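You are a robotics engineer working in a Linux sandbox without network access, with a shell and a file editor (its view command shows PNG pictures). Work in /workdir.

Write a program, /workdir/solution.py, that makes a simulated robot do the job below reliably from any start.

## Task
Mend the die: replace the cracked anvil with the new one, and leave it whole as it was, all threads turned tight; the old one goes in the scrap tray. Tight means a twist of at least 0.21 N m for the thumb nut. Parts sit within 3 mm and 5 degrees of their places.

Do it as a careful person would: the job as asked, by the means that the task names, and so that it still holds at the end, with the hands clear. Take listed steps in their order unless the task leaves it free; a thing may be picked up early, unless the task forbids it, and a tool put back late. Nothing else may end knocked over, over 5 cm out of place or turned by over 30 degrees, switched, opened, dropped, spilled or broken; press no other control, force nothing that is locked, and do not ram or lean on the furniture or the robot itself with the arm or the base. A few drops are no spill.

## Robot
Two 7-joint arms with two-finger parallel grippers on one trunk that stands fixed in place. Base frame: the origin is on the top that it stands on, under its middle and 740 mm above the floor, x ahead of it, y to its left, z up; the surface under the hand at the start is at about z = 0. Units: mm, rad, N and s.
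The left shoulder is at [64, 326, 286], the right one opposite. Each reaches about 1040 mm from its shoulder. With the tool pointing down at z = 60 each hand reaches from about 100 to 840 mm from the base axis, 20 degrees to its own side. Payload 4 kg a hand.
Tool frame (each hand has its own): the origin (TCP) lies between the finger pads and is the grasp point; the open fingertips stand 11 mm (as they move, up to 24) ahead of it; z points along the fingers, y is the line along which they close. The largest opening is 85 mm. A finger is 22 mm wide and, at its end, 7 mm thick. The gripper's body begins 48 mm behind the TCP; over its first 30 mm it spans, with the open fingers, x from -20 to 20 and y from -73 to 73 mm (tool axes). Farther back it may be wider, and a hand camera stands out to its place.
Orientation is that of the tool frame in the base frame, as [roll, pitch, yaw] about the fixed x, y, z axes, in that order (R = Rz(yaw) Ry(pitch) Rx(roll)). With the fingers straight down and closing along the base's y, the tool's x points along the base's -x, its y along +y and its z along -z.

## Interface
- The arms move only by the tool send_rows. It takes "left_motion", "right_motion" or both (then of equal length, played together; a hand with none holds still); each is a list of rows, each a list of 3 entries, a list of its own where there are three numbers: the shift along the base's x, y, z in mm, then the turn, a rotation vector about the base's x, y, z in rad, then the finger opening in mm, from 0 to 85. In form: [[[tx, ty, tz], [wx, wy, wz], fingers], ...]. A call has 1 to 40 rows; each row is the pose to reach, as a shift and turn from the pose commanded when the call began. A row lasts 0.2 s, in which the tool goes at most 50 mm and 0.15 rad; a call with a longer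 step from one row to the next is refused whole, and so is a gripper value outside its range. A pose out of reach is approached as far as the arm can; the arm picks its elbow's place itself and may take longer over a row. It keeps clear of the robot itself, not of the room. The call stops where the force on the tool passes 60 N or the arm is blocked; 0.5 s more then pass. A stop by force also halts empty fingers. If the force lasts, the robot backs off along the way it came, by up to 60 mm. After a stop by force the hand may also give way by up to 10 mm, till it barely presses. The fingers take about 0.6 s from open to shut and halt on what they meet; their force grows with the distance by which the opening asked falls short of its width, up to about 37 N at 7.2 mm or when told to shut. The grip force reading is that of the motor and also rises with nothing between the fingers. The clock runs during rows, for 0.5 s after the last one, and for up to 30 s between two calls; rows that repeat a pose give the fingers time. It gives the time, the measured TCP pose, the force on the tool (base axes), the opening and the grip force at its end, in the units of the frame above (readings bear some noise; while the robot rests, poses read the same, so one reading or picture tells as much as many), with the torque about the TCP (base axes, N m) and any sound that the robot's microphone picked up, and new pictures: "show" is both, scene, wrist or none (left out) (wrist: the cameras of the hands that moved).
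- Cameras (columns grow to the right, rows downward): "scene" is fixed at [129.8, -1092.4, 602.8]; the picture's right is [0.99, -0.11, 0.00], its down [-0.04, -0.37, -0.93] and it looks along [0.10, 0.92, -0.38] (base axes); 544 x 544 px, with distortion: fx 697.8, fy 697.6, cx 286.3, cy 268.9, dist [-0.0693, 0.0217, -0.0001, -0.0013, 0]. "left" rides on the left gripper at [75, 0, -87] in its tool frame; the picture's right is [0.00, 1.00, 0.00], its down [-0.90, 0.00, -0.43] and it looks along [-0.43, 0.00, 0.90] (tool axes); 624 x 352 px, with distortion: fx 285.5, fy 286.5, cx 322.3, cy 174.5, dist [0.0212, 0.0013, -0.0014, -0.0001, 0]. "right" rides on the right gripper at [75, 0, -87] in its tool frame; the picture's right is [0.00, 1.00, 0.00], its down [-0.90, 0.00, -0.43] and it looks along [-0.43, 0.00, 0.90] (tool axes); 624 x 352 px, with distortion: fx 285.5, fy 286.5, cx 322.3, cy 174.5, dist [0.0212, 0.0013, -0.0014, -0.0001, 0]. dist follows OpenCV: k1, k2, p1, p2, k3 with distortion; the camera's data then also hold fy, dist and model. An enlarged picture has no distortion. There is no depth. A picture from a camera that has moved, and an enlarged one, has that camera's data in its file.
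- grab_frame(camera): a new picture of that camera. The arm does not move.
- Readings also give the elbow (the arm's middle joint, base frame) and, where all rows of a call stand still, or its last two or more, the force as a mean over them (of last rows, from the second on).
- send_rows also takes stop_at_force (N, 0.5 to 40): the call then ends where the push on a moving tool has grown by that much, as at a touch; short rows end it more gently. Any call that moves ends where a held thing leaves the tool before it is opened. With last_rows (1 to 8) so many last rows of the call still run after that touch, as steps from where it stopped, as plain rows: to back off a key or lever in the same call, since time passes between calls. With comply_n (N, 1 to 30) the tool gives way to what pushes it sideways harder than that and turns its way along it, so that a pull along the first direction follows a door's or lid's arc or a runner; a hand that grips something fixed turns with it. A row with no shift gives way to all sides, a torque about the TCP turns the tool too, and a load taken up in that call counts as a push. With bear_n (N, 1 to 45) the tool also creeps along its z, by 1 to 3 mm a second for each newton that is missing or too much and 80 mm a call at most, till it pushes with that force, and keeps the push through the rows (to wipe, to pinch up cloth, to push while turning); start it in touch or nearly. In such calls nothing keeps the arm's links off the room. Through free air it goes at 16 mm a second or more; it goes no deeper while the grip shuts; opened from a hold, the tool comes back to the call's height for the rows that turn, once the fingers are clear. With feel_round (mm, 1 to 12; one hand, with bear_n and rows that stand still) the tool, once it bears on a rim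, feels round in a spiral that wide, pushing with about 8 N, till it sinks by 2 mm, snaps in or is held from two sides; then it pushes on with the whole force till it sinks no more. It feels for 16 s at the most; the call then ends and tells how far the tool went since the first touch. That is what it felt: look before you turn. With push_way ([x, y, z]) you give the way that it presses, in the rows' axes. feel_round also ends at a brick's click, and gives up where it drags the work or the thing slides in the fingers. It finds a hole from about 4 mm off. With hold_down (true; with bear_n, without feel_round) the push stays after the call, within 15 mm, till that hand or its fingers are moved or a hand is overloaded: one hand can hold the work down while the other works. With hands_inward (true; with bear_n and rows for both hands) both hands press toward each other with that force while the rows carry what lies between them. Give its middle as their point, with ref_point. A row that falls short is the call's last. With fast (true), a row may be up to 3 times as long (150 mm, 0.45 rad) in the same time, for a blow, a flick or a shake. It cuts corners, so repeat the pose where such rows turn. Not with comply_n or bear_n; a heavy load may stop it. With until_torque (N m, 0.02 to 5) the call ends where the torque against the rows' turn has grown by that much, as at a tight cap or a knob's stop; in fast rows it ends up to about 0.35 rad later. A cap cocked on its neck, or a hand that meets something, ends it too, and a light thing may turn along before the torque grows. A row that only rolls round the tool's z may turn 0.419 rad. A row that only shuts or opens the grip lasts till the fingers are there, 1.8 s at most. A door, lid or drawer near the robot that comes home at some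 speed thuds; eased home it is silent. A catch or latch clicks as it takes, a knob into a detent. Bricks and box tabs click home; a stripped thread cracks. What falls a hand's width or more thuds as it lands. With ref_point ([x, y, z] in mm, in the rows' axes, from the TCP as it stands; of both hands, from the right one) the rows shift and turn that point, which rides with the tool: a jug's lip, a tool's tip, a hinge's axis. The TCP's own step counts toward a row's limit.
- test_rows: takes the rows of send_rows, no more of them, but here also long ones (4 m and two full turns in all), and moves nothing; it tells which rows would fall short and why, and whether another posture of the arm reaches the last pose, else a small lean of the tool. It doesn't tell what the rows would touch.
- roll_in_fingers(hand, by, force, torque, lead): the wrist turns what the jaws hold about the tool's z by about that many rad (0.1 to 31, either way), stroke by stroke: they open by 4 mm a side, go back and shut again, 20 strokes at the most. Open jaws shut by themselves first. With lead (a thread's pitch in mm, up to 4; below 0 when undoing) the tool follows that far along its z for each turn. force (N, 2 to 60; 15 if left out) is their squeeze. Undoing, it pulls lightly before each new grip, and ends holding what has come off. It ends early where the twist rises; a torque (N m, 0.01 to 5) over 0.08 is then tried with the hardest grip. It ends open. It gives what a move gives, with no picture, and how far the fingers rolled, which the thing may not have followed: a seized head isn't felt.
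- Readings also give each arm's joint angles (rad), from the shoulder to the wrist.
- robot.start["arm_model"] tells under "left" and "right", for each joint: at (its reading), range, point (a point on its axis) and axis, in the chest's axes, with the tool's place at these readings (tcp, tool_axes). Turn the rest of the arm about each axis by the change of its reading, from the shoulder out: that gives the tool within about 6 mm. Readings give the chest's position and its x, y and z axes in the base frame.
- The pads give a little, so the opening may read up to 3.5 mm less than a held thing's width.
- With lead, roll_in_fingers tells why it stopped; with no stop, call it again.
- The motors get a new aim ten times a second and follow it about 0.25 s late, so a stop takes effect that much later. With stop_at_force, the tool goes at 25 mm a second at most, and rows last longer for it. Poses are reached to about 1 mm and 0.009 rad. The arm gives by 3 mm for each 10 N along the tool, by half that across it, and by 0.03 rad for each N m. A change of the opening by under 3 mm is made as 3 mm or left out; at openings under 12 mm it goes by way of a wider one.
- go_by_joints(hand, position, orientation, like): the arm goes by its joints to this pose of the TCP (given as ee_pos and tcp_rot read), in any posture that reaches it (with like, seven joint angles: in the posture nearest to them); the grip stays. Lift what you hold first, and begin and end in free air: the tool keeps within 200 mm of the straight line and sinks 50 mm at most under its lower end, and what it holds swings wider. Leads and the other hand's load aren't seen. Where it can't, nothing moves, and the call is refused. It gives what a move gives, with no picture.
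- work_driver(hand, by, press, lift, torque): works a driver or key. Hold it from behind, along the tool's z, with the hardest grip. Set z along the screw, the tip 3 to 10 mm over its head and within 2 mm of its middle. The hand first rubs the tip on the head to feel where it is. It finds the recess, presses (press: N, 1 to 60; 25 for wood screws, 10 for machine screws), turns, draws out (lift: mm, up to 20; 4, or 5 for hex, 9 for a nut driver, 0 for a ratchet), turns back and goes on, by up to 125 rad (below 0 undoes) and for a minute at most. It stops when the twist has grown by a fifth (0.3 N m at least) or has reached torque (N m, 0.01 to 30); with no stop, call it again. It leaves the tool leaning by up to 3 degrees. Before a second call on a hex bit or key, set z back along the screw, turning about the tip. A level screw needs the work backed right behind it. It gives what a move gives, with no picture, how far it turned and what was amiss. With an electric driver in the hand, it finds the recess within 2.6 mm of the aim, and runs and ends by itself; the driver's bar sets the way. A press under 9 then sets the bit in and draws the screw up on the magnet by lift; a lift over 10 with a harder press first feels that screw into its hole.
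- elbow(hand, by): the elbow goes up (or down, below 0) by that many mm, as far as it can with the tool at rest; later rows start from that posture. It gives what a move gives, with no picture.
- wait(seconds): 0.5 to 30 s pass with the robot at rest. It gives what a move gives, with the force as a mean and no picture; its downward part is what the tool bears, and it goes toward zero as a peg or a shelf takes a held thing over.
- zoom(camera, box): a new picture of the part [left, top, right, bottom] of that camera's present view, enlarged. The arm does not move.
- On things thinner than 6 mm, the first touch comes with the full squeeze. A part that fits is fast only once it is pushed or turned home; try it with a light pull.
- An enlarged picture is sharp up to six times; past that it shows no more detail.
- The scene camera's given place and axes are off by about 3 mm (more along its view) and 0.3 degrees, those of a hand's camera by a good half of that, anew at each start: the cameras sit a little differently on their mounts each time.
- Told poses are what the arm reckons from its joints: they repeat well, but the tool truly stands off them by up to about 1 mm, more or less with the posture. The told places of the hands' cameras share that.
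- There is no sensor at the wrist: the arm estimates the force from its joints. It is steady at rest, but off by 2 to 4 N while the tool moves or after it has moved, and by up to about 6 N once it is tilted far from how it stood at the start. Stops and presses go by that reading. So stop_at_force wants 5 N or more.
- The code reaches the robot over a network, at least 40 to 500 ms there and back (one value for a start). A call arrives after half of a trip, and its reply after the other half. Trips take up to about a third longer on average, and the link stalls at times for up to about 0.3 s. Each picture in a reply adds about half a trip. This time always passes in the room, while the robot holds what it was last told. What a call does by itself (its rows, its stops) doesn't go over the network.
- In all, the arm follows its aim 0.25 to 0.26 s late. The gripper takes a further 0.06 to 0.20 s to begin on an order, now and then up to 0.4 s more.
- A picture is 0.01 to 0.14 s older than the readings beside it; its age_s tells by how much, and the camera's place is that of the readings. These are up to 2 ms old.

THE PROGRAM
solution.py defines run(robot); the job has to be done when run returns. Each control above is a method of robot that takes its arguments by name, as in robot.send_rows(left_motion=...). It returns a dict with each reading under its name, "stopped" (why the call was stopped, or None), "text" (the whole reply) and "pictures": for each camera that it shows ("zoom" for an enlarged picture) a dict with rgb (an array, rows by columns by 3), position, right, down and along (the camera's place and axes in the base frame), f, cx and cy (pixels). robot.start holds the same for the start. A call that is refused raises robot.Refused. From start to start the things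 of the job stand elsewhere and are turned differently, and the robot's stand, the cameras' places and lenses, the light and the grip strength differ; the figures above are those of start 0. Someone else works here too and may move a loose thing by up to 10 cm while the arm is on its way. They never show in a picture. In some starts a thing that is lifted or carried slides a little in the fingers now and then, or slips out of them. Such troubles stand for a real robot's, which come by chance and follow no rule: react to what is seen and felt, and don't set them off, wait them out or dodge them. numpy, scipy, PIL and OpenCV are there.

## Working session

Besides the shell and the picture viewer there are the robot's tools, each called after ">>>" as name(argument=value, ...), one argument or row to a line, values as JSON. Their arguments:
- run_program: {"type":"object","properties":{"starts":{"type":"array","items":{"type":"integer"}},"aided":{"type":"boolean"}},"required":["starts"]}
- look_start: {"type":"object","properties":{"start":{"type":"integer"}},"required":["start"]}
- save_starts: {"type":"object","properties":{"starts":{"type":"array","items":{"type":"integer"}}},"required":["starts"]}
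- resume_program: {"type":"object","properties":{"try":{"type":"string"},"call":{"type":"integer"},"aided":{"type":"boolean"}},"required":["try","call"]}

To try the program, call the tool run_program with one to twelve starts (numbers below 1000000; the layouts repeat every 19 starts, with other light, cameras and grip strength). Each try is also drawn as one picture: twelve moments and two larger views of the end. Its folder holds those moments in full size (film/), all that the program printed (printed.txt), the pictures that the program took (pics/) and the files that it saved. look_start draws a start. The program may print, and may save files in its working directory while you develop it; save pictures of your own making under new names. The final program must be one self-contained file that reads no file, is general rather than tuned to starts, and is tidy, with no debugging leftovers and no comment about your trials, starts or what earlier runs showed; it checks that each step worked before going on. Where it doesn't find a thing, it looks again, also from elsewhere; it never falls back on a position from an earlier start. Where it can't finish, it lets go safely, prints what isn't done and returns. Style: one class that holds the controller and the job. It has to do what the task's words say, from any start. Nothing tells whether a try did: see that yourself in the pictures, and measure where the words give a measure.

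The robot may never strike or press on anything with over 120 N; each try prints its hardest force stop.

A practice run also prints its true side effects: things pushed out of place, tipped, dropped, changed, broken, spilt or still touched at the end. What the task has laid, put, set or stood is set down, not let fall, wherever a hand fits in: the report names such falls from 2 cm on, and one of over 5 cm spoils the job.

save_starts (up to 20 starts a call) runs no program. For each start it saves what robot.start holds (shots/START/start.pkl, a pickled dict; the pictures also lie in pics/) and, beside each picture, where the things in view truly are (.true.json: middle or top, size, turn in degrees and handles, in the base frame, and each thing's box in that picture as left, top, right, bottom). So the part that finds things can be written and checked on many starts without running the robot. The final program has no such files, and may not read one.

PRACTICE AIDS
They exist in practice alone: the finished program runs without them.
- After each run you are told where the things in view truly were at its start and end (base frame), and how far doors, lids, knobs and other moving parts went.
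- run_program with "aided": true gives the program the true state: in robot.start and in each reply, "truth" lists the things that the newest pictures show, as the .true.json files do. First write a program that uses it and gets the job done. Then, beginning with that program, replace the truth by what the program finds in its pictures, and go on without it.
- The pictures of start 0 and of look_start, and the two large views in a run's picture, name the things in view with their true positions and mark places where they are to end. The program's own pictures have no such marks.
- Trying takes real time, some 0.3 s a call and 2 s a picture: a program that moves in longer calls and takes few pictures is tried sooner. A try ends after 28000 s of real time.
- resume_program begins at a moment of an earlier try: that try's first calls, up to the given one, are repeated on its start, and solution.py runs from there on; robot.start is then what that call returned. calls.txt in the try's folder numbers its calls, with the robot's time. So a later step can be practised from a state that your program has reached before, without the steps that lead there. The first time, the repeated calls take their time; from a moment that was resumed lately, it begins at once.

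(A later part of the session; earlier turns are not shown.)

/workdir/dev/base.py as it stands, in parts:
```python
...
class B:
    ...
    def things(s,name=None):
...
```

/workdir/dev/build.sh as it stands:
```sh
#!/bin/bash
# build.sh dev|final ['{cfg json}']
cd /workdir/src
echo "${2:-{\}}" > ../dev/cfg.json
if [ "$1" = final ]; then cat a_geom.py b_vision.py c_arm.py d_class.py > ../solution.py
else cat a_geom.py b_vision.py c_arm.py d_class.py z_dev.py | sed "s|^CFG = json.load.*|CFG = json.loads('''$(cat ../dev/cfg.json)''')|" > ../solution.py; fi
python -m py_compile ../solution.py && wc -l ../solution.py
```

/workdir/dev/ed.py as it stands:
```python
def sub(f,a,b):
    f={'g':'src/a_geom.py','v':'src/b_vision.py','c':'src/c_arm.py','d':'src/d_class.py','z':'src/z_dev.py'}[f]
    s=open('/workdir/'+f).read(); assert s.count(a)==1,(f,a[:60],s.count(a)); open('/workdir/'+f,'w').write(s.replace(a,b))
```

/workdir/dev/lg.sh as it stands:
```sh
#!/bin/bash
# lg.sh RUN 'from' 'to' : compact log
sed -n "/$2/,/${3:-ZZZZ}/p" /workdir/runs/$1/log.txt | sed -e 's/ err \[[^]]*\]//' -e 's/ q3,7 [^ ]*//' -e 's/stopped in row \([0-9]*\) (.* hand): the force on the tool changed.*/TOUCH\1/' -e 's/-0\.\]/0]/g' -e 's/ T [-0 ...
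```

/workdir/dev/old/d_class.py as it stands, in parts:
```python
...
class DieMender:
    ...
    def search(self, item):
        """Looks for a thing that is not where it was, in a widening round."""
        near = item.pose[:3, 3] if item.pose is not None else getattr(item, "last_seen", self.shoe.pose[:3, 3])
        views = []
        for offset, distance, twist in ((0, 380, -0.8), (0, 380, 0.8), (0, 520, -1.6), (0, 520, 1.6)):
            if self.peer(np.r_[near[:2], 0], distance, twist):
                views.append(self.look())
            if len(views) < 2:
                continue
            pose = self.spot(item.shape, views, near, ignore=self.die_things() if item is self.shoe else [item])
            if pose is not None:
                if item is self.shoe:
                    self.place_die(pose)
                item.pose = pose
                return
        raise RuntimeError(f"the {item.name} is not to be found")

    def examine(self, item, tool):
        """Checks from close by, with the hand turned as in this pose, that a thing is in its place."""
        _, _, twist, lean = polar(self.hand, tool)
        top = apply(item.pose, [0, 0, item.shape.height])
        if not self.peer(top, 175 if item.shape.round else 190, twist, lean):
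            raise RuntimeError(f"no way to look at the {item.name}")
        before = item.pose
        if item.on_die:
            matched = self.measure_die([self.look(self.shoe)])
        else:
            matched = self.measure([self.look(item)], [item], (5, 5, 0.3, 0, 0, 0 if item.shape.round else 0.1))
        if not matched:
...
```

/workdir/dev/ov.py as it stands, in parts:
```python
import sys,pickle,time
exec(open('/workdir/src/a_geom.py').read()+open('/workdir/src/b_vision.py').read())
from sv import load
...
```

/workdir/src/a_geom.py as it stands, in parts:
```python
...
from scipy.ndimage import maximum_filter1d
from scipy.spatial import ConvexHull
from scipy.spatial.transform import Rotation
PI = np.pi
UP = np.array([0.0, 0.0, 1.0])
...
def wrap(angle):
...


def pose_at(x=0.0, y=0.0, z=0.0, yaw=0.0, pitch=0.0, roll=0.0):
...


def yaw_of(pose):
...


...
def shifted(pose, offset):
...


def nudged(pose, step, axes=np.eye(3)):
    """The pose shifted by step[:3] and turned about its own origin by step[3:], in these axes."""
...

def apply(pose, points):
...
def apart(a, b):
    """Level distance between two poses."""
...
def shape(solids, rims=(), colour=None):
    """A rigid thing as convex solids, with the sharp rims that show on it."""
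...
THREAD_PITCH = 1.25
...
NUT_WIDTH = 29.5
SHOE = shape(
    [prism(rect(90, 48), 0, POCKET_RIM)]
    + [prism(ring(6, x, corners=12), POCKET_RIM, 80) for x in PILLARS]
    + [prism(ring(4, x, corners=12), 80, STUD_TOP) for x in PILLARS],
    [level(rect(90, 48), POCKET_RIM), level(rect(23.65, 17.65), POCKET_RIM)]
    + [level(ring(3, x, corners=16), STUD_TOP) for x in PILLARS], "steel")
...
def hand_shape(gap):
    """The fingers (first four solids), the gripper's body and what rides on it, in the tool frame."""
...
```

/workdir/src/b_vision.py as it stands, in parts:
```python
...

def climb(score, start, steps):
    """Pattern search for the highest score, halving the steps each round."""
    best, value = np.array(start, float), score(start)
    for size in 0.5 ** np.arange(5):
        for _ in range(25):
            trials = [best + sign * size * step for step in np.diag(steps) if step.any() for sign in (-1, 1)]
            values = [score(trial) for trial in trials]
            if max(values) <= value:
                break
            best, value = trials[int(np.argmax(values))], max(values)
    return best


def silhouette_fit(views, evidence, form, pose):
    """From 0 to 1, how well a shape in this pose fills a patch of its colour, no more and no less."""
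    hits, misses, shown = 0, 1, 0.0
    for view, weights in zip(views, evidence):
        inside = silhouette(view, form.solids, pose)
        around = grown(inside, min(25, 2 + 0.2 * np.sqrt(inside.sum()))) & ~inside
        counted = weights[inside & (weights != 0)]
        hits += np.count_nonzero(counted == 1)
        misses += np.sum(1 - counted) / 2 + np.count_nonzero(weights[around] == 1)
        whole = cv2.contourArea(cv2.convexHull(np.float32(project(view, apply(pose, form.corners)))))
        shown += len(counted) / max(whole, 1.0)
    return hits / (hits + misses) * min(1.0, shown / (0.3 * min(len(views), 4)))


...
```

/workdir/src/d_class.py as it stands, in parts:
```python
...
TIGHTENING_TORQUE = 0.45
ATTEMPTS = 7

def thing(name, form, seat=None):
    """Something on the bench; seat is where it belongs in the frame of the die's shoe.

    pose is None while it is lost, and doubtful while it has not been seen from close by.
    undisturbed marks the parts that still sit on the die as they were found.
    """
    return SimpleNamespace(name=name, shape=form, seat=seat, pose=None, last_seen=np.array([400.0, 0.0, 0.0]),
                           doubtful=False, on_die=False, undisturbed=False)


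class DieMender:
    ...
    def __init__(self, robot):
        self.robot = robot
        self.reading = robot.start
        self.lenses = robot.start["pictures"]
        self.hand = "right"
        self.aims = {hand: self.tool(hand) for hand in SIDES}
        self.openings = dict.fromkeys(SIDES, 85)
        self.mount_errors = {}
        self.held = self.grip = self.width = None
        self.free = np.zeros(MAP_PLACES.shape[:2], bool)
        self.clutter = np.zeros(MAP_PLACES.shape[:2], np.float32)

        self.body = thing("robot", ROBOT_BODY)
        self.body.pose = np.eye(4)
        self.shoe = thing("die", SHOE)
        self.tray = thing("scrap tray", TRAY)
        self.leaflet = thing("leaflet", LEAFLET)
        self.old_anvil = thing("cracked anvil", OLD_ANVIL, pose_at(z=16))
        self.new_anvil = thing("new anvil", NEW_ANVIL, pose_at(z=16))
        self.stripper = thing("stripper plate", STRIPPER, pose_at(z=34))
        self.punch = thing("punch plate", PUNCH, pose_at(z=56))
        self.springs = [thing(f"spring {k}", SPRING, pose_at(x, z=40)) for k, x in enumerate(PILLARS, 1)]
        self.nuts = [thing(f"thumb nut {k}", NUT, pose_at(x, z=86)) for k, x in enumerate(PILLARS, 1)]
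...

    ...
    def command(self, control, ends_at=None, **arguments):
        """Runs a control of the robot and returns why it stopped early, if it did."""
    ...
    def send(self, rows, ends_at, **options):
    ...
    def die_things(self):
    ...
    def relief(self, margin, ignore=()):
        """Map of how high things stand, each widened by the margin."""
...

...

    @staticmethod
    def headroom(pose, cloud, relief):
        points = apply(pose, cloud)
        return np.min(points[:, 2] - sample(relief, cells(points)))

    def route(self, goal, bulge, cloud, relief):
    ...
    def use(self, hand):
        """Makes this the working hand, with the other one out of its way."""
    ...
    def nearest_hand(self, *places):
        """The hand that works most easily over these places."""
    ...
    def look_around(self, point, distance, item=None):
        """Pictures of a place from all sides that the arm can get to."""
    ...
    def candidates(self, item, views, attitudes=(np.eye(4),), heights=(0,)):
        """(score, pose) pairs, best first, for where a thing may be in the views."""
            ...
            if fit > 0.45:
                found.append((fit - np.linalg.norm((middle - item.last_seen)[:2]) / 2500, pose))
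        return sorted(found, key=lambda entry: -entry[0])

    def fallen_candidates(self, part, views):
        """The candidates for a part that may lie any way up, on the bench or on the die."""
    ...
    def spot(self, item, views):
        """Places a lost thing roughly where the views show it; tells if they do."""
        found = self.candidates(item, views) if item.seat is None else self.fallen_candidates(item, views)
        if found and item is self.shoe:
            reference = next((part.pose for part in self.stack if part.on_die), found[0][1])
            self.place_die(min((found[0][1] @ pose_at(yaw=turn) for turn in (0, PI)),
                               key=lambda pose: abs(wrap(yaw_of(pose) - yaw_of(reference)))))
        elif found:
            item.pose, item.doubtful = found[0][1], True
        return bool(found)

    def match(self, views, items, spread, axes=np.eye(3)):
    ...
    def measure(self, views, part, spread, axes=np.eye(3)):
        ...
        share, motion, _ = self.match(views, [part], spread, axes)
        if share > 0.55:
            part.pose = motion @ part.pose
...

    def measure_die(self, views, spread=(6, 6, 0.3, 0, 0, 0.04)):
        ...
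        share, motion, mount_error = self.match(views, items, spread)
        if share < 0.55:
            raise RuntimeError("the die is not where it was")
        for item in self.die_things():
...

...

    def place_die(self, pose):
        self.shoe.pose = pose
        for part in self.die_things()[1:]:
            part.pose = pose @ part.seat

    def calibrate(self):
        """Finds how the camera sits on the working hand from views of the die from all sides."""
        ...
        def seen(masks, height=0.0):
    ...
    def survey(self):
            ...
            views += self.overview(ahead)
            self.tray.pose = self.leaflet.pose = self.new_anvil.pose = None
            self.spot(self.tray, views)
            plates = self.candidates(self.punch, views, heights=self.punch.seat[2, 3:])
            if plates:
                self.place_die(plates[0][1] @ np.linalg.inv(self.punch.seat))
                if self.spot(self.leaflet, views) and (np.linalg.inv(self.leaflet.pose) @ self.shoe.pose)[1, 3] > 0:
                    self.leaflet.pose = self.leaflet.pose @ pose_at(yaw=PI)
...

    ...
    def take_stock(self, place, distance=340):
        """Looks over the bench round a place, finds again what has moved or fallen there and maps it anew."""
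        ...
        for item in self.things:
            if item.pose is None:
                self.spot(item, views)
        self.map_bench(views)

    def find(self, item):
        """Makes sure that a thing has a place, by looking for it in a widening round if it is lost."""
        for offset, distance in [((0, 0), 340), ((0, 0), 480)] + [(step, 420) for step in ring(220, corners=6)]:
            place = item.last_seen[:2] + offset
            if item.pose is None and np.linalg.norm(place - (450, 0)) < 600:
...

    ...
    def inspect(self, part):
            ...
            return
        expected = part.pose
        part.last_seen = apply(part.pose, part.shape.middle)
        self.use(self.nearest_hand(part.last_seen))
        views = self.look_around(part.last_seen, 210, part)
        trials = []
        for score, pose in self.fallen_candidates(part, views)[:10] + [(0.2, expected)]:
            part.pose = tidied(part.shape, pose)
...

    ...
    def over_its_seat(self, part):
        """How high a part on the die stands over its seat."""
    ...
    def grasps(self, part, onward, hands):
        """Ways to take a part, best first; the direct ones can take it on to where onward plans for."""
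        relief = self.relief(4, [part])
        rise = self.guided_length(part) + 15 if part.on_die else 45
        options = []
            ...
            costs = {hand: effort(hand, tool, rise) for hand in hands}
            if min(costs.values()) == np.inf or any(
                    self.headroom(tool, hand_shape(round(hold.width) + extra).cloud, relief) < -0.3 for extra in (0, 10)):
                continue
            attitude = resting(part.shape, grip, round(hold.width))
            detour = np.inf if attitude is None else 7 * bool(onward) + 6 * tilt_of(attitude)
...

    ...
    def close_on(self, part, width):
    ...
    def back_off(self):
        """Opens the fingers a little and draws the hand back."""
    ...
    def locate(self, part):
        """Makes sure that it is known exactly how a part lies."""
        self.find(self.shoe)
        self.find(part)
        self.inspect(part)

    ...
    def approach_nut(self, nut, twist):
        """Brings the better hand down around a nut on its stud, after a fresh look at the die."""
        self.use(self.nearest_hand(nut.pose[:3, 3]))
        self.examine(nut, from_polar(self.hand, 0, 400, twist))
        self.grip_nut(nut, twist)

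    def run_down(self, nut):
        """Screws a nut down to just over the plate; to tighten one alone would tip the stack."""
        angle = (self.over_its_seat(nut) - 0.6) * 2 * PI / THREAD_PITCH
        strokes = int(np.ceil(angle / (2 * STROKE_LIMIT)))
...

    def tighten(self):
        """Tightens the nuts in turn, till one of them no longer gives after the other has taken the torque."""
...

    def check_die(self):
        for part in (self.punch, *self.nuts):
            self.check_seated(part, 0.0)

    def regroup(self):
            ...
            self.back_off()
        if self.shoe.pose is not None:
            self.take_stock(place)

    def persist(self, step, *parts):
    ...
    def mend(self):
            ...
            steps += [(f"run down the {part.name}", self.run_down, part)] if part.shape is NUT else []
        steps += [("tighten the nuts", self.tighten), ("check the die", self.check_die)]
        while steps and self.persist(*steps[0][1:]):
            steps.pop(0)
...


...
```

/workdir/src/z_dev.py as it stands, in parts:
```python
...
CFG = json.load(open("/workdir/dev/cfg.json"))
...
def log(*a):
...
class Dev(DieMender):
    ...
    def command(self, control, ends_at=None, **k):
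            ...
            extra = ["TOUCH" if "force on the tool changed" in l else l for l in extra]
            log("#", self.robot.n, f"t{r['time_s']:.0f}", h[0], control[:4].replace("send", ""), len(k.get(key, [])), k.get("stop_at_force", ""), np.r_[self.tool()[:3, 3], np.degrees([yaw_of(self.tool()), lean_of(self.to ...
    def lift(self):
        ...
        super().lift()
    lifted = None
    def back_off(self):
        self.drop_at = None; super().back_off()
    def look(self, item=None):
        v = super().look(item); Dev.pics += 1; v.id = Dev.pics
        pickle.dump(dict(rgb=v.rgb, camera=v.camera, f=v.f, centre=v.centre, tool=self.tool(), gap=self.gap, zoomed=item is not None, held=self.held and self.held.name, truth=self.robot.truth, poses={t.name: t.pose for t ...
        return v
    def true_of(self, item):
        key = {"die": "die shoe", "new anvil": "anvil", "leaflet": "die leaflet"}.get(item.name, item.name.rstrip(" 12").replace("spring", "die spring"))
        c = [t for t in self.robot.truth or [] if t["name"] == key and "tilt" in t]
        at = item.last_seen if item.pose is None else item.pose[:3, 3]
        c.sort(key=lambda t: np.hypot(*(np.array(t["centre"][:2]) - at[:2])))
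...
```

View /tmp/a.png

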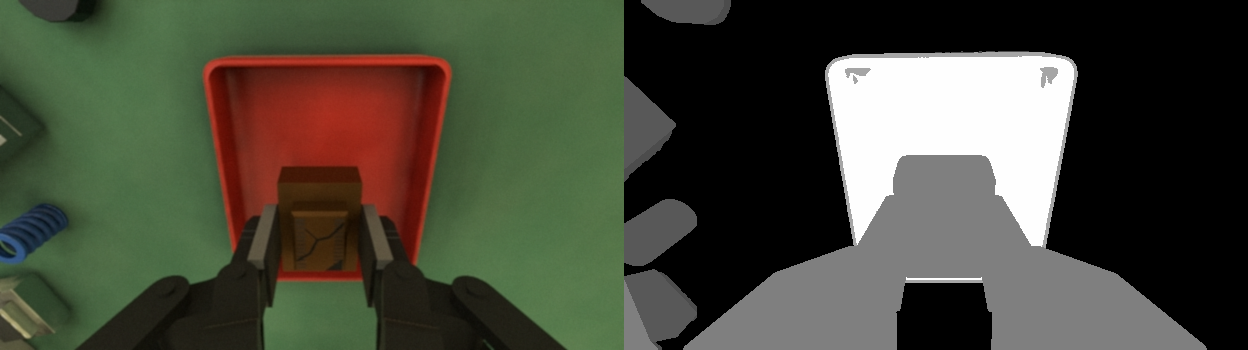

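```bash
cd /workdir/dev; python - <<'E'
exec(open('ed.py').read())
sub('g','from scipy.spatial import ConvexHull','from scipy.optimize import minimize\nfrom scipy.spatial import ConvexHull')
s=open('/workdir/src/b_vision.py').read()
a=s.index('def climb'); b=s.index('def silhouette_fit')
s=s[:a]+'''def climb(score, start, steps):
    """Searches for the highest score, varying the leading values by about these steps."""
    best, scale = np.array(start, float), np.eye(len(start))[np.flatnonzero(steps)] * steps
    simplex = np.r_[np.eye(len(scale)), np.zeros((1, len(scale)))]
    for size in (1.0, -0.5):
        best += minimize(lambda move: -score(best + move @ scale), simplex[-1], method="Nelder-Mead",
                         options=dict(initial_simplex=size * simplex, xatol=0.06, fatol=np.inf)).x @ scale
    return best


'''+s[b:]
s=s.replace('varying the leading values by about these steps','varying the values by about these steps')
open('/workdir/src/b_vision.py','w').write(s)

sub('d','''        relief = self.relief(4, [part])
        rise = self.guided''','''        relief, close_relief = self.relief(4, [part]), self.relief(2, [part])
        rise = self.guided''')
sub('d','''            if min(costs.values()) == np.inf or any(
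                    self.headroom(tool, hand_shape(round(hold.width) + extra).cloud, relief) < -0.3 for extra in (0, 10)):
                continue
''','''            if (min(costs.values()) == np.inf
                    or self.headroom(tool, hand_shape(round(hold.width) + 10).cloud, relief) < -0.3
                    or self.headroom(tool, hand_shape(round(hold.width)).cloud, close_relief) < -0.3):
                continue
''')
# die re-spotting
sub('d','self.shoe = thing("die", SHOE)','self.shoe = thing("die", SHOE, np.eye(4))')
sub('d','''        found = self.candidates(item, views) if item.seat is None else self.fallen_candidates(item, views)
        if found and item is self.shoe:
            reference = next((part.pose for part in self.stack if part.on_die), found[0][1])
            self.place_die(min((found[0][1] @ pose_at(yaw=turn) for turn in (0, PI)),
                               key=lambda pose: abs(wrap(yaw_of(pose) - yaw_of(reference)))))
        elif found:
            item.pose, item.doubtful = found[0][1], True
        return bool(found)
''','''        if item is self.shoe:
            return self.spot_die(views)
        found = self.candidates(item, views) if item.seat is None else self.fallen_candidates(item, views)
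        if found:
            item.pose, item.doubtful = found[0][1], True
        return bool(found)

    def spot_die(self, views):
        """Places the die and what sits on it by its topmost plate, the same way round as it was last seen."""
        marker = next((plate for plate in (self.punch, self.stripper) if plate.on_die), self.shoe)
        for _, pose in self.candidates(marker, views, heights=marker.seat[2, 3:])[:1]:
            turn = PI * (np.cos(yaw_of(pose) - yaw_of(self.shoe.last_pose)) < 0)
            self.shoe.pose = pose @ np.linalg.inv(marker.seat) @ pose_at(yaw=turn)
            for part in self.die_things()[1:]:
                part.pose = shifted(self.shoe.pose @ part.seat, max(0, part.last_pose[2, 3] - part.seat[2, 3]) * UP)
        return self.shoe.pose is not None
''')
sub('d','''    def place_die(self, pose):
        self.shoe.pose = pose
        for part in self.die_things()[1:]:
            part.pose = pose @ part.seat

''','')
sub('d','''        if share < 0.55:
            raise RuntimeError("the die is not where it was")''','''        if share < GOOD_MATCH:
            self.lose(self.shoe)
            raise RuntimeError("the die is not where it was")''')
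sub('d','''            self.tray.pose = self.leaflet.pose = self.new_anvil.pose = None
            self.spot(self.tray, views)
            plates = self.candidates(self.punch, views, heights=self.punch.seat[2, 3:])
            if plates:
                self.place_die(plates[0][1] @ np.linalg.inv(self.punch.seat))
                if self.spot''','''            for item in self.things[1:]:
                item.pose = None
            self.spot(self.tray, views)
            if self.spot_die(views):
                if self.spot''')
sub('d','''    @staticmethod
    def lose(item):
        item.last_seen, item.pose = apply(item.pose, item.shape.middle), None
        item.on_die = item.undisturbed = False
''','''    def lose(self, item):
        """Forgets where a thing is, and with the die, where the parts on it are."""
        for lost in self.die_things() if item is self.shoe else [item]:
            lost.last_pose, lost.pose = lost.pose, None
        item.on_die = item.undisturbed = False
''')
sub('d','last_seen=np.array([400.0, 0.0, 0.0]),','last_pose=pose_at(400),')
sub('d','fit - np.linalg.norm((middle - item.last_seen)[:2]) / 2500','fit - apart(pose, item.last_pose) / 2500')
sub('d','place = item.last_seen[:2] + offset','place = item.last_pose[:2, 3] + offset')
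sub('d','''        expected = part.pose
        part.last_seen = apply(part.pose, part.shape.middle)
        self.use(self.nearest_hand(part.last_seen))
        views = self.look_around(part.last_seen, 210, part)
''','''        part.last_pose, middle = part.pose, apply(part.pose, part.shape.middle)
        self.use(self.nearest_hand(middle))
        views = self.look_around(middle, 210, part)
''')
sub('d','[(0.2, expected)]','[(0.2, part.last_pose)]')
sub('d','''            if item.pose is None:
                self.spot(item, views)
        self.map_bench''','''            if item.pose is None and not item.on_die:
                self.spot(item, views)
        self.map_bench''')
sub('d','''        if self.shoe.pose is not None:
            self.take_stock(place)
''','''        if self.mount_errors:
            self.take_stock(place)
''')
s=open('/workdir/src/d_class.py').read()
s=s.replace('share > 0.55','share > GOOD_MATCH').replace('share < 0.55','share < GOOD_MATCH').replace('ATTEMPTS = 7','GOOD_MATCH = 0.5\nATTEMPTS = 7')
a=s.index('    def tighten(self)'); b=s.index('    def check_die')
s=s[:a]+'''    def holds_torque(self, nut):
        """Tries a nut with a slow turn in the hardest grip; tells if it takes the tightening torque."""
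        self.close_on(nut, NUT_WIDTH)
        before = self.reading[f"{self.hand}_ft_torque"][2]
        rows = [[[0, 0, 0], [0, 0, -0.02 * k], 0] for k in range(1, 21)]
        self.send(rows, None, until_torque=TIGHTENING_TORQUE)
        return abs(self.reading[f"{self.hand}_ft_torque"][2] - before) > 0.7 * TIGHTENING_TORQUE

    def tighten(self, nut):
        self.approach_nut(nut, 0.3)
        for _ in range(5):
            if self.holds_torque(nut):
                self.back_off()
                nut.pose = self.shoe.pose @ nut.seat
                return
            self.command("roll_in_fingers", hand=self.hand, by=7, force=30, lead=THREAD_PITCH,
                         torque=TIGHTENING_TORQUE)
        raise RuntimeError(f"the {nut.name} does not get tight")

'''+s[b:]
open('/workdir/src/d_class.py','w').write(s)
sub('d','''        steps += [("tighten the nuts", self.tighten), ("check the die", self.check_die)]
''','''        steps += [(f"tighten the {nut.name}", self.tighten, nut) for nut in (*self.nuts[::-1], self.nuts[1])]
        steps += [("check the die", self.check_die)]
''')
sub('d','''        """Brings the better hand down around a nut on its stud, after a fresh look at the die."""
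''','''        """Brings the better hand down around a nut on its stud, after a fresh look at the die."""
        self.find(self.shoe)
''')
sub('d','''        angle = (self.over_its_seat(nut) - 0.6)''','''        self.find(self.shoe)
        angle = (self.over_its_seat(nut) - 0.6)''')
sub('d','''    def check_die(self):
''','''    def check_die(self):
        self.find(self.shoe)
''')
sub('z','at = item.last_seen if item.pose is None else item.pose[:3, 3]','at = (item.last_pose if item.pose is None else item.pose)[:3, 3]')
sub('z','''"g", round(self.gap, 1), *extra)''','''"g", round(self.gap, 1), *(["T", float(r[h + "_ft_torque"][2])] if self.stepno > 17 else []), *extra)''')
sub('z','''    lifted = None
''','''    lifted = None
    def check_die(self):
        super().check_die()
        for nut in self.nuts if CFG.get("breakaway") else ():
            self.approach_nut(nut, 0); self.close_on(nut, NUT_WIDTH); log("BREAKAWAY")
            for k in range(14): self.send([[[0, 0, 0], [0, 0, 0.025], 0]], nudged(self.aim, np.r_[0, 0, 0, 0, 0, 0.025]))
            self.back_off(); break
''')
E
grep -n "last_seen" ../src/*.py; python t4.py | cut -d' ' -f1,3-
```

```text
0 scrap 0.87/0.44 punch 0.79/0.00 leafl 0.90/0.00 new a 0.65/0.00 | e4,0 e4,0 e3,-1 e6,0 right clut1814 2.1s
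1 scrap 0.84/0.43 punch 0.81/0.00 leafl 0.86/0.44 new a 0.74/0.29 | e1,-0 e0,1 e2,0 e2,-2 right clut4910 2.6s
2 scrap 0.79/0.48 punch 0.83/0.00 leafl 0.89/0.64 new a 0.76/0.00 | @39,-148 e1,0 e1,-1 e2,0 left clut5515 2.6s
3 scrap 0.83/0.44 punch 0.78/0.00 leafl 0.90/0.63 new a 0.58/0.00 | e2,-0 e2,1 e3,-0 e3,-0 right clut1162 2.3s
4 scrap 0.85/0.36 punch 0.70/0.00 leafl 0.89/0.00 new a 0.68/0.00 | @156,-118 e1,-2 e7,-0 e2,1 right clut1018 1.9s
5 scrap 0.83/0.42 punch 0.74/0.00 leafl 0.89/0.51 new a 0.75/0.30 | e5,0 e2,1 e3,0 e4,0 right clut961 2.3s
6 scrap 0.87/0.43 punch 0.77/0.00 leafl 0.82/0.40 new a 0.80/0.32 | e4,-0 e2,-1 e4,0 e4,-2 left clut1487 2.4s
7 scrap 0.81/0.45 punch 0.83/0.00 leafl 0.92/0.62 new a 0.83/0.29 | e1,-0 e1,-0 e4,0 e2,-0 right clut4798 2.9s
8 scrap 0.88/0.42 punch 0.78/0.00 leafl 0.89/0.40 new a 0.83/0.38 | e3,-0 e1,0 e3,-0 e3,-1 left clut5083 3.0s
9 scrap 0.86/0.45 punch 0.81/0.00 leafl 0.89/0.61 new a 0.75/0.00 | e1,1 e2,0 e3,1 e2,1 right clut2020 2.4s
10 scrap 0.81/0.46 punch 0.78/0.00 leafl 0.88/0.00 new a 0.56/0.00 | e1,1 e1,-0 e7,0 e5,1 right clut1184 2.4s
11 scrap 0.86/0.44 punch 0.81/0.00 leafl 0.84/0.00 new a 0.82/0.00 | e2,-0 e1,-0 e3,-0 e1,-0 left clut3044 2.5s
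12 scrap 0.94/0.39 punch 0.76/0.00 leafl 0.87/0.52 new a 0.78/0.31 | e1,0 e1,-0 e2,0 e2,-1 right clut15637 2.6s
13 scrap 0.72/0.33 punch 0.71/0.00 leafl 0.82/0.41 new a 0.67/0.00 | @946,-57 e2,0 e4,0 e1,-1 right clut1683 2.1s
14 scrap 0.90/0.47 punch 0.82/0.00 leafl 0.83/0.00 new a 0.76/0.00 | e0,-0 e2,0 e1,0 e1,0 left clut36184 2.7s
15 scrap 0.82/0.43 punch 0.80/0.00 leafl 0.89/0.61 new a 0.79/0.00 | e5,1 e2,0 e8,1 e4,-0 right clut5008 2.7s
16 scrap 0.73/0.44 punch 0.80/0.00 leafl 0.83/0.00 new a 0.62/0.00 | @915,-157 e1,1 e1,1 e6,3 right clut1637 2.4s
17 scrap 0.74/0.42 punch 0.77/0.00 leafl 0.80/0.50 new a 0.61/0.00 | @862,-133 e2,-0 e4,-0 e8,2 right clut1471 2.1s
18 scrap 0.88/0.48 punch 0.83/0.00 leafl 0.77/0.46 new a 0.74/0.00 | e3,2 e2,-0 e2,0 e4,2 right clut1875 2.3s
```

```bash
cd /workdir; dev/build.sh dev '{"breakaway":1}'
```

```text
1647 ../solution.py
```

>>> run_program(
  starts=[17,13,5,3],
  aided=true,
)

```text
start 17: the program ran to its end; ended at 2070 s after 781 calls; force stops 0; side effects: none; picture: runs/020_start17/film.png
truly, at the start (base frame, mm): die shoe middle [632.0, 7.0, 50.0], turned 24.0 degrees; anvil middle [712.0, -249.0, 14.0], turned 135.0 degrees; stripper plate middle [632.0, 7.0, 37.0], turned 24.0 degrees; die spring middle [575.0, -18.0, 56.0], turned 24.0 degrees; die spring middle [689.0, 32.0, 56.0], turned 24.0 degrees; punch plate middle [632.0, 7.0, 71.0], turned 24.0 degrees; thumb nut middle [575.0, -18.0, 94.0], turned 24.0 degrees; thumb nut middle [689.0, 32.0, 94.0], turned 24.0 degrees; cracked anvil middle [632.0, 7.0, 29.0], turned 24.0 degrees; scrap tray inside top [856.0, -134.0, 4.0], turned -118.0 degrees; stripper rest middle [430.0, -105.0, 6.0], turned 0.0 degrees; die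 leaflet middle [705.0, 251.0, 133.0], turned 3.0 degrees; card block middle [250.0, 70.0, 7.0], turned -88.0 degrees
truly, at the end (base frame, mm): die shoe middle [632.0, 7.0, 50.0], turned 24.0 degrees; anvil middle [632.0, 7.0, 30.0], turned -157.0 degrees; stripper plate middle [632.0, 7.0, 37.0], turned 24.0 degrees; die spring middle [575.0, -18.0, 56.0], turned -4.0 degrees; die spring middle [689.0, 33.0, 56.0], turned 54.0 degrees; punch plate middle [632.0, 8.0, 71.0], turned 24.0 degrees; thumb nut middle [575.0, -18.0, 94.0], turned 5.0 degrees; thumb nut middle [689.0, 33.0, 93.0], turned 6.0 degrees; cracked anvil middle [833.0, -121.0, 18.0], turned -28.0 degrees; scrap tray inside top [856.0, -134.0, 4.0], turned -118.0 degrees
Not done: tighten the thumb nut 2, tighten the thumb nut 1, tighten th

start 13: the program ran to its end; ended at 1801 s after 685 calls; force stops 0; side effects: none; picture: runs/020_start13/film.png
truly, at the start (base frame, mm): die shoe middle [608.0, -235.0, 50.0], turned 76.0 degrees; anvil middle [789.0, -113.0, 14.0], turned 178.0 degrees; stripper plate middle [608.0, -235.0, 37.0], turned 76.0 degrees; die spring middle [593.0, -295.0, 56.0], turned 76.0 degrees; die spring middle [623.0, -174.0, 56.0], turned 76.0 degrees; punch plate middle [608.0, -235.0, 71.0], turned 76.0 degrees; thumb nut middle [593.0, -295.0, 94.0], turned 76.0 degrees; thumb nut middle [623.0, -174.0, 94.0], turned 76.0 degrees; cracked anvil middle [608.0, -235.0, 29.0], turned 76.0 degrees; scrap tray inside top [946.0, -59.0, 4.0], turned 34.0 degrees; die leaflet middle [650.0, 235.0, 133.0], turned -11.0 degrees; stripper rest middle [430.0, -105.0, 6.0], turned 0.0 degrees; card block middle [250.0, 70.0, 7.0], turned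 -88.0 degrees
truly, at the end (base frame, mm): die shoe middle [608.0, -234.0, 50.0], turned 76.0 degrees; anvil middle [608.0, -234.0, 30.0], turned -104.0 degrees; stripper plate middle [608.0, -234.0, 37.0], turned 76.0 degrees; die spring middle [593.0, -295.0, 56.0], turned 77.0 degrees; die spring middle [623.0, -174.0, 55.0], turned 77.0 degrees; punch plate middle [608.0, -234.0, 71.0], turned 76.0 degrees; thumb nut middle [593.0, -295.0, 94.0], turned 50.0 degrees; thumb nut middle [623.0, -174.0, 93.0], turned 68.0 degrees; cracked anvil middle [952.0, -57.0, 18.0], turned 14.0 degrees; scrap tray inside top [946.0, -59.0, 4.0], turned 34.0 degrees
Not done: tighten the thumb nut 2, tighten the thumb nut 1, tighten th

start 5: the program ran to its end; ended at 1817 s after 740 calls; force stops 0; side effects: none; picture: runs/020_start5/film.png
truly, at the start (base frame, mm): die shoe middle [152.0, 132.0, 50.0], turned -72.0 degrees; anvil middle [293.0, -3.0, 14.0], turned -131.0 degrees; stripper plate middle [152.0, 132.0, 37.0], turned -72.0 degrees; die spring middle [133.0, 190.0, 56.0], turned -72.0 degrees; die spring middle [172.0, 73.0, 56.0], turned -72.0 degrees; punch plate middle [152.0, 132.0, 71.0], turned -72.0 degrees; thumb nut middle [133.0, 190.0, 94.0], turned -72.0 degrees; thumb nut middle [172.0, 73.0, 94.0], turned -72.0 degrees; cracked anvil middle [152.0, 132.0, 29.0], turned -72.0 degrees; scrap tray inside top [123.0, -144.0, 4.0], turned -115.0 degrees; die leaflet middle [502.0, 76.0, 133.0], turned -70.0 degrees; card block middle [370.0, 550.0, 7.0], turned -178.0 degrees; alcohol dispenser middle [530.0, 770.0, 46.0], turned 176.0 degrees
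truly, at the end (base frame, mm): die shoe middle [152.0, 132.0, 50.0], turned -72.0 degrees; anvil middle [152.0, 132.0, 30.0], turned -72.0 degrees; stripper plate middle [152.0, 132.0, 37.0], turned -71.0 degrees; die spring middle [132.0, 191.0, 57.0], turned -70.0 degrees; die spring middle [172.0, 73.0, 55.0], turned -48.0 degrees; punch plate middle [152.0, 132.0, 71.0], turned -71.0 degrees; thumb nut middle [133.0, 191.0, 95.0], turned -47.0 degrees; thumb nut middle [172.0, 73.0, 93.0], turned -77.0 degrees; cracked anvil middle [125.0, -141.0, 18.0], turned -114.0 degrees; scrap tray inside top [123.0, -144.0, 4.0], turned -115.0 degrees; card block middle [370.0, 550.0, 7.0], turned -178.0 degrees
Not done: tighten the thumb nut 2, tighten the thumb nut 1, tighten th

start 3: the program ran to its end; ended at 1717 s after 722 calls; force stops 0; side effects: none; picture: runs/020_start3/film.png
truly, at the start (base frame, mm): die shoe middle [243.0, 51.0, 50.0], turned -80.0 degrees; stripper plate middle [243.0, 51.0, 37.0], turned -80.0 degrees; die spring middle [231.0, 112.0, 56.0], turned -80.0 degrees; die spring middle [254.0, -10.0, 56.0], turned -80.0 degrees; punch plate middle [243.0, 51.0, 71.0], turned -80.0 degrees; thumb nut middle [231.0, 112.0, 94.0], turned -80.0 degrees; thumb nut middle [254.0, -10.0, 94.0], turned -80.0 degrees; cracked anvil middle [243.0, 51.0, 29.0], turned -80.0 degrees; scrap tray inside top [114.0, -160.0, 4.0], turned -57.0 degrees; die leaflet middle [526.0, 149.0, 133.0], turned -93.0 degrees; stripper rest middle [145.0, 320.0, 6.0], turned -90.0 degrees; card block middle [320.0, 500.0, 7.0], turned -178.0 degrees
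truly, at the end (base frame, mm): die shoe middle [243.0, 51.0, 50.0], turned -80.0 degrees; anvil middle [243.0, 51.0, 30.0], turned 100.0 degrees; stripper plate middle [243.0, 52.0, 37.0], turned 100.0 degrees; die spring middle [232.0, 111.0, 57.0], turned -77.0 degrees; die spring middle [254.0, -9.0, 55.0], turned -97.0 degrees; punch plate middle [243.0, 51.0, 71.0], turned -79.0 degrees; thumb nut middle [232.0, 112.0, 95.0], turned -103.0 degrees; thumb nut middle [254.0, -10.0, 93.0], turned -88.0 degrees; cracked anvil middle [116.0, -155.0, 18.0], turned -102.0 degrees; scrap tray inside top [114.0, -160.0, 4.0], turned -57.0 degrees; card block middle [320.0, 500.0, 7.0], turned -178.0 degrees
Not done: tighten the thumb nut 2, tighten the thumb nut 1, tighten th
```

```bash
cd /workdir; dev/lg.sh 020_start3 'STEP 18' 'PRINT' | cut -c1-230 | head -40; for r in 17 13 5 3; do echo == $r; grep -E "PRINT|REFUSED|Traceback|END" runs/020_start$r/log.txt | cut -c1-110 | uniq -c; done
```

```text
STEP 18 tighten thumb nut 2 # 489 t929
# 491 t936 r  28  [255.3,-4.9,182.7,75.8,0.1] F [-0.2,-0.8,1.2] g 84.80
MEAS [77] die 1.00 [243.1,51.5,50.3,-79.6,0] true[243,51,50,-80,0]
# 494 t939 r  4  [254.3,-9.6,142.8,75.7,0.1] F [3.2,-1.3,-0.6] g 39.20
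# 495 t941 r  7 10 [254,-9.3,112.9,75.8,0.2] F [2.5,-2.8,0.7] g 39.20
# 496 t942 r  1  [253.9,-9.3,113.1,75.7,0] F [2.9,-3,0.8] g 30.00
# 497 t947 r  20  [254.1,-9.4,113,53,0] F [3.2,-2.4,0.7] g 30.00
# 498 t979 r roll 0  [253.8,-9.7,112.1,4.5,0.3] F [2.5,-2,1.2] g 44.80 fingers rolled: 4.485 strokes: 4 stopped: the twist at the wrist rose to the torque asked for
# 499 t980 r  1  [253.8,-9.7,112.1,4.5,0.3] F [2.3,-2.3,1.3] g 28.40
# 500 t982 r  20  [253.7,-9.7,112.1,0.5,0.2] F [2.1,-0.6,2.9] g 28.80 stopped in row 5 (right hand): the torque grew by the amount asked; the commanded pose is now the measured one
# 501 t994 r roll 0  [253.9,-9.7,112.1,-3.8,0.2] F [2.4,-1.3,0.5] g 44.00 fingers rolled: 0.017 strokes: 2 stopped: the twist at the wrist rose to the torque asked for
# 502 t996 r  1  [253.9,-9.7,112.1,-3.8,0.2] F [3,-1.3,0.5] g 28.40
# 503 t999 r  20  [253.7,-9.7,112.1,-9.3,0.3] F [2.6,-1.3,0.5] g 28.80 stopped in row 7 (right hand): the torque grew by the amount asked; the commanded pose is now the measured one
# 504 t1010 r roll 0  [253.7,-9.7,112.1,-12.5,0.2] F [2.1,0.7,1.1] g 44.00 fingers rolled: 0.017 strokes: 2 stopped: the twist at the wrist rose to the torque asked for
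# 505 t1012 r  1  [253.7,-9.7,112.1,-12.5,0.2] F [2.1,0.9,0.8] g 28.40
# 506 t1014 r  20  [253.6,-9.7,112.1,-14,0.3] F [1.7,1.4,0.6] g 28.80 stopped in row 3 (right hand): the torque grew by the amount asked; the commanded pose is now the measured one
# 507 t1025 r roll 0  [253.9,-9.7,112,-17.6,0.3] F [0.3,-0.1,1.1] g 44.00 fingers rolled: 0.017 strokes: 2 stopped: the twist at the wrist rose to the torque asked for
# 508 t1027 r  1  [253.9,-9.7,112,-17.6,0.3] F [0.4,0.5,1.4] g 28.80
# 509 t1028 r  20  [253.9,-9.7,112,-18.4,0.3] F [0.8,0.2,0.5] g 28.80 stopped in row 3 (right hand): the torque grew by the amount asked; the commanded pose is now the measured one
# 510 t1040 r roll 0  [254.2,-9.9,112,-20.3,0.4] F [1.7,-3.6,-0.3] g 44.00 fingers rolled: 0.017 strokes: 2 stopped: the twist at the wrist rose to the torque asked for
PRINT Setback: the thumb nut 2 does not get tight.
== 17
      1 PRINT Setback: the cracked anvil is not to be seen in the tray.
      1 PRINT Setback: the new anvil slipped out of the fingers.
      7 PRINT Setback: the thumb nut 2 does not get tight.
      1 PRINT Not done: tighten the thumb nut 2, tighten the thumb nut 1, tighten the thumb nut 2, check the die.
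      1 END 2069.90 781 cpu 53
== 13
      7 PRINT Setback: the thumb nut 2 does not get tight.
      1 PRINT Not done: tighten the thumb nut 2, tighten the thumb nut 1, tighten the thumb nut 2, check the die.
      1 END 1801.00 685 cpu 32
== 5
      1 PRINT Setback: the new anvil does not go onto its seat.
      1 PRINT Setback: the fingers met something on the way to the new anvil.
      7 PRINT Setback: the thumb nut 2 does not get tight.
      1 PRINT Not done: tighten the thumb nut 2, tighten the thumb nut 1, tighten the thumb nut 2, check the die.
      1 END 1816.50 740 cpu 32
== 3
      1 PRINT Setback: the fingers did not close on the stripper plate.
      7 PRINT Setback: the thumb nut 2 does not get tight.
      1 PRINT Not done: tighten the thumb nut 2, tighten the thumb nut 1, tighten the thumb nut 2, check the die.
      1 END 1716.60 722 cpu 42
```

```bash
cd /workdir; for r in 3 17 13 5; do sed -n '/STEP 18/,$p' runs/020_start$r/log.txt | grep -o " T [-0-9.]* *[a-z]* *[a-z]* *[a-z]* *[0-9]*" | sed 's/ T //; s/stopped in row /S/; s/fingers rolled/R/' | head -45 | tr '\n' '|'; echo; done; tail -c 1500 runs/020_start3/calls.txt
```

```text
-0.05|0.02|0.12|0.11|0.15|0.00 R|0.00|-0.02 S5|0.18 R|0.21|-0.04 S7|0.03 R|0.06|-0.01 S3|0.06 R|0.07|0.01 S3|0.01 R|0.01|0.02|-0.01|0.04|0.00|0.09|0.07|0.04|0.20|0.27|0.29|0.02 R|0.03|-0.05 S3|0.05 R|0.06|-0.01 S3|0.05 R|0.08|0.01 S3|0.02 R|0.01|0.18 S3|0.11 R|0.11|0.00|0.00|
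0.07|0.33|0.02|0.14|0.11|0.31 R|0.32|0.17 S7|0.09 R|0.09|0.05 S7|0.11 R|0.12|0.18 S3|0.14 R|0.20|0.23 S4|0.25 R|0.25|0.27|0.19|0.31|0.07|0.06|0.38|0.20|0.26|0.33|0.18|0.04 R|0.06|-0.04 S3|0.28 R|0.30|0.21 S3|0.30 R|0.33|0.27 S3|0.17 R|0.19|0.11 S3|0.24 R|0.24|0.12|0.01|
0.03|-0.02|-0.04|-0.10|0.03|-0.08 R|-0.07|-0.08 S7|0.03 R|0.04|0.08 S3|-0.07 R|-0.08|-0.03 S3|0.12 R|0.11|0.13 S3|0.10 R|0.10|-0.16|0.00|0.00|-0.04|0.04|0.03|-0.11|-0.16|-0.12|-0.10 S3|-0.07 R|-0.05|-0.10 S3|0.02 R|0.02|0.05 S3|-0.11 R|-0.09|-0.09 S3|-0.08 R|-0.07|-0.12 S3|0.03 R|0.03|0.02|0.07|
0.08|0.28|0.31|0.28|0.35|0.21 R|0.19|0.23 S3|0.10 R|0.11|0.10 S3|0.20 R|0.25|0.19 S3|0.17 R|0.19|0.22 S3|0.30 R|0.30|0.04|0.12|0.24|0.15|0.10|0.08|0.16|0.23|0.27|0.34|0.12 R|0.03|0.10 S3|0.14 R|0.19|0.07 S3|0.24 R|0.23|0.08 S3|0.17 R|0.16|0.13 S3|0.11 R|0.11|-0.05|0.03|
 s zoom
659 1505.0 s test_rows
660 1509.1 s send_rows
661 1509.3 s zoom
662 1509.8 s test_rows
663 1513.7 s send_rows
664 1513.9 s zoom
665 1514.4 s test_rows
666 1520.3 s send_rows
667 1520.5 s zoom
668 1520.9 s test_rows
669 1522.8 s send_rows
670 1524.9 s send_rows
671 1526.2 s send_rows
672 1530.9 s send_rows
673 1542.5 s roll_in_fingers
674 1543.8 s send_rows
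675 1545.1 s send_rows
676 1556.7 s roll_in_fingers
677 1558.5 s send_rows
678 1559.6 s send_rows
679 1571.2 s roll_in_fingers
680 1573.0 s send_rows
681 1574.1 s send_rows
682 1585.7 s roll_in_fingers
683 1587.3 s send_rows
684 1588.5 s send_rows
685 1600.1 s roll_in_fingers
686 1601.2 s send_rows
687 1603.3 s send_rows
688 1603.6 s test_rows
689 1609.3 s send_rows
690 1609.5 s zoom
691 1610.0 s test_rows
692 1613.8 s send_rows
693 1614.1 s zoom
694 1614.5 s test_rows
695 1618.6 s send_rows
696 1618.8 s zoom
697 1619.2 s test_rows
698 1623.1 s send_rows
699 1623.3 s zoom
700 1623.8 s test_rows
701 1628.8 s send_rows
702 1629.0 s zoom
703 1629.3 s test_rows
704 1631.4 s send_rows
705 1633.5 s send_rows
706 1634.9 s send_rows
707 1641.0 s send_rows
708 1652.6 s roll_in_fingers
709 1653.9 s send_rows
710 1655.1 s send_rows
711 1666.7 s roll_in_fingers
712 1668.5 s send_rows
713 1669.6 s send_rows
714 1681.5 s roll_in_fingers
715 1682.8 s send_rows
716 1683.9 s send_rows
717 1695.5 s roll_in_fingers
718 1697.3 s send_rows
719 1698.6 s send_rows
720 1710.2 s roll_in_fingers
721 1710.5 s test_rows
722 1716.6 s send_rows
```

```bash
cd /workdir; W=190 dev/lg.sh 020_start17 'STEP 8' 'STEP 10' | grep -v "^# [0-9]* t[0-9]* [lr]  [0-9]*  .*g 8[45]"
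```

```text
STEP 8 scrap cracked anvil # 216 t513
GRASP cracked anvil 6 left 6.08 34 direct lean 0 swing 0
MEAS [37] die 0.93 [633,6.8,50.1,23.8,0] true[632,7,50,24,0]
GRASP cracked anvil 4 left 6.07 34 direct lean 0 swing 0
# 221 t522 l  4  [632.7,7.8,78.4,23.7,0.1] F [0,1.1,-0.3] g 43.60
# 222 t524 l  6 10 [632.6,7.8,48,23.7,0.1] F [-0.1,0.3,0.6] g 43.60
# 223 t526 l  1  [632.6,7.1,49,23.8,0.1] F [0.2,-1.9,0.5] g 34.10
# 224 t528 l  4 30 [632.8,7.9,63.9,23.8,0.1] F [-0.2,0,-3.2] g 34.10
# 226 t532 l  14  [847.4,-125.9,81.7,-27.7,42.8] F [-1.3,1.3,-3.3] g 34.10
CAND [38] scrap tray 0.98 [857.1,-134.8,14,-117.7,0] ['0.98/0', '0.79/0', '0.79/0'] true[856,-134,14,-118,0]
MEAS [39] cracked anvil 0.79 [858.4,-131.5,66.1,-27.7,42.8] true[858,-130,66,-27,43]
MEAS [39] cracked anvil 0.76 [858.3,-131.5,66.4,-27.7,42.7] true[858,-130,66,-27,43]
GRIP cracked anvil True [-1.8,0,-0.1] -0.01
# 230 t536 l  4  [832.2,-121,82.9,-27.6,34.6] F [-1.3,0.9,-3.2] g 34.10
# 231 t539 l  7 8 [832,-121.1,52.1,-27.6,34.6] F [-0.3,1,-2.9] g 34.10
# 232 t541 l  9 6 [832.1,-121.1,44.6,-27.6,34.8] F [-2.1,1.3,-1.4] g 34.10 TOUCH
# 233 t543 l  1  [832,-121.2,44.8,-27.6,34.7] F [-1.5,0.7,-0.1] g 44.40
# 234 t545 l  6 20 [817.1,-113.7,69.2,-27.6,34.4] F [-1.1,-0.3,-0.6] g 44.40
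CAND [40] cracked anvil 0.74 [830.7,-125,44.4,-14.2,37.8] ['0.74/38', '0.74/0', '0.74/0', '0.71/180'] true[833,-121,18,-28,0]
PRINT Setback: the cracked anvil is not to be seen in the tray.
# 239 t552 l  6 20 [794.8,-102,167.2,-27.6,34.3] F [-0.6,0.6,-0.4] g 85.10
CAND [45, 46, 47, 48] cracked anvil 0.79 [834.1,-123,26.1,-21.5,31.8] ['0.79/32', '0.72/148', '0.72/148', '0.69/180'] true[833,-121,18,-28,0]
INSP cracked anvil [832.6,-121.1,14,-28.2,177] true[833,-121,18,-28,0]  0.33/32 0.33/32 0.24/148 0.24/148 0.76/180 0.76/180 0.26/0 0.26/0 0.14/33 0.16/90 0.15/38
STEP 9 put_on new anvil # 265 t611
GRASP new anvil 94 right 2.28 34 direct lean 0 swing 0
MEAS [49] new anvil 0.77 [711.9,-247.9,13.6,134.6,0] true[712,-249,14,135,0]
GRASP new anvil 86 right 2.03 34 direct lean 0 swing 0
# 270 t625 r  4  [711.4,-247.7,59.9,-45.6,0.6] F [0.5,1.5,-0.8] g 44.00
# 271 t628 r  6 10 [712.3,-247.4,29.9,-45.6,0.6] F [0.6,-0.2,1.1] g 44.00
# 272 t630 r  1  [712.3,-247.8,30.2,-45.6,0.6] F [0.7,-0.4,0.9] g 34.10
# 273 t632 r  4 30 [712.8,-247.6,46.1,-45.6,0.6] F [0.8,2.4,3.1] g 22.00
PRINT Setback: the new anvil slipped out of the fingers.
# 274 t634 r  1  [712.3,-247.9,45.2,-45.6,0.6] F [0.1,1.5,0] g 32.30
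# 275 t636 r  6 20 [712.5,-247.6,75.9,-45.6,0.6] F [1.2,1.9,-0.1] g 32.30
CAND [50, 51, 52, 53] new anvil 0.87 [713.7,-247.9,14.9,135.3,3.5] ['0.87/3', '0.84/180', '0.84/180', '0.84/180'] true[713,-248,14,135,0]
CAND [50, 51, 52, 53] thumb nut 1 0.70 [492.2,-42.1,17.7,38.9,129.2] ['0.64/143', '0.64/143', '0.64/143', '0.64/143'] true[487,-38,8,-162,0]
CAND [54, 55, 56, 57] new anvil 0.86 [713.2,-248,14.2,134.5,0.6] ['0.86/1', '0.86/1', '0.86/1', '0.86/0'] true[713,-248,14,135,0]
INSP new anvil [713.2,-247.9,13.5,134.6,0] true[713,-248,14,135,0]  0.74/0 0.74/0 0.74/0 0.74/0 0.74/0 0.74/0 0.74/0 0.74/0 0.60/180 0.60/180 0.74/3
GRASP new anvil 94 right 2.12 34 direct lean 0 swing 0
MEAS [58] new anvil 0.80 [712.9,-247.8,13.6,134.7,0] true[713,-248,14,135,0]
GRASP new anvil 86 right 2.05 34 direct lean 0 swing 0
# 304 t695 r  4  [713.2,-247,60.2,-45.6,0.7] F [0,1.4,-0.3] g 44.00
# 305 t698 r  7 10 [713.5,-247.5,29.9,-45.7,0.7] F [0.6,1.7,0.8] g 44.00
# 306 t699 r  1  [713.5,-247.6,29.9,-45.7,0.7] F [-1.3,0.7,1] g 34.10
# 307 t701 r  4 30 [713.7,-247.5,45.4,-45.7,0.6] F [0.6,1.8,-2.1] g 34.10
# 309 t706 r  15  [634,7.9,67.3,23.4,0.4] F [1.1,0.6,-2.1] g 34.10
MEAS [59] new anvil 0.69 [633.9,7.2,51,-156.6,0.4] true[634,7,51,-156,0]
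MEAS [59] new anvil 0.68 [633.9,7.2,51.1,-156.6,0.4] true[634,7,51,-156,0]
GRIP new anvil True [0,0.5,0] 0.00
# 311 t708 r  3  [633.6,6.8,56.8,23.8,0.4] F [0.7,0.2,-1.9] g 34.10
# 312 t710 r  5 6 [633.4,7.2,53.3,23.8,0.5] F [-0.3,0.7,-1.9] g 34.10 TOUCH
# 313 t712 r  7 7 [633.4,7.2,53.3,23.8,0.5] F [-0.3,0.9,-1.8] g 34.10 TOUCH
# 314 t716 r  2  [632.2,7,47.5,23.5,0.5] F [-0.6,0.3,-1.4] g 34.10 the right tool went since the first touch: [-1.3, 0.0, -5.9] stopped in row 2 (right hand): it sank and bears again, or is 
# 315 t717 r  4 7 [632.1,7.1,47.4,23.5,0.3] F [0.3,0.6,-1.8] g 34.10 TOUCH
# 316 t719 r  1  [632.3,7.2,47.6,23.5,0.3] F [0.1,0.5,0] g 44.40
# 317 t721 r  7 20 [632.2,7.3,78,23.5,0.3] F [1.9,0.4,-0.1] g 44.40
MEAS [60] new anvil 0.90 [632.2,7.4,29.1,23.6,0] true[632,7,30,-156,0]
STEP 10 put_on stripper plate # 320 t724
```

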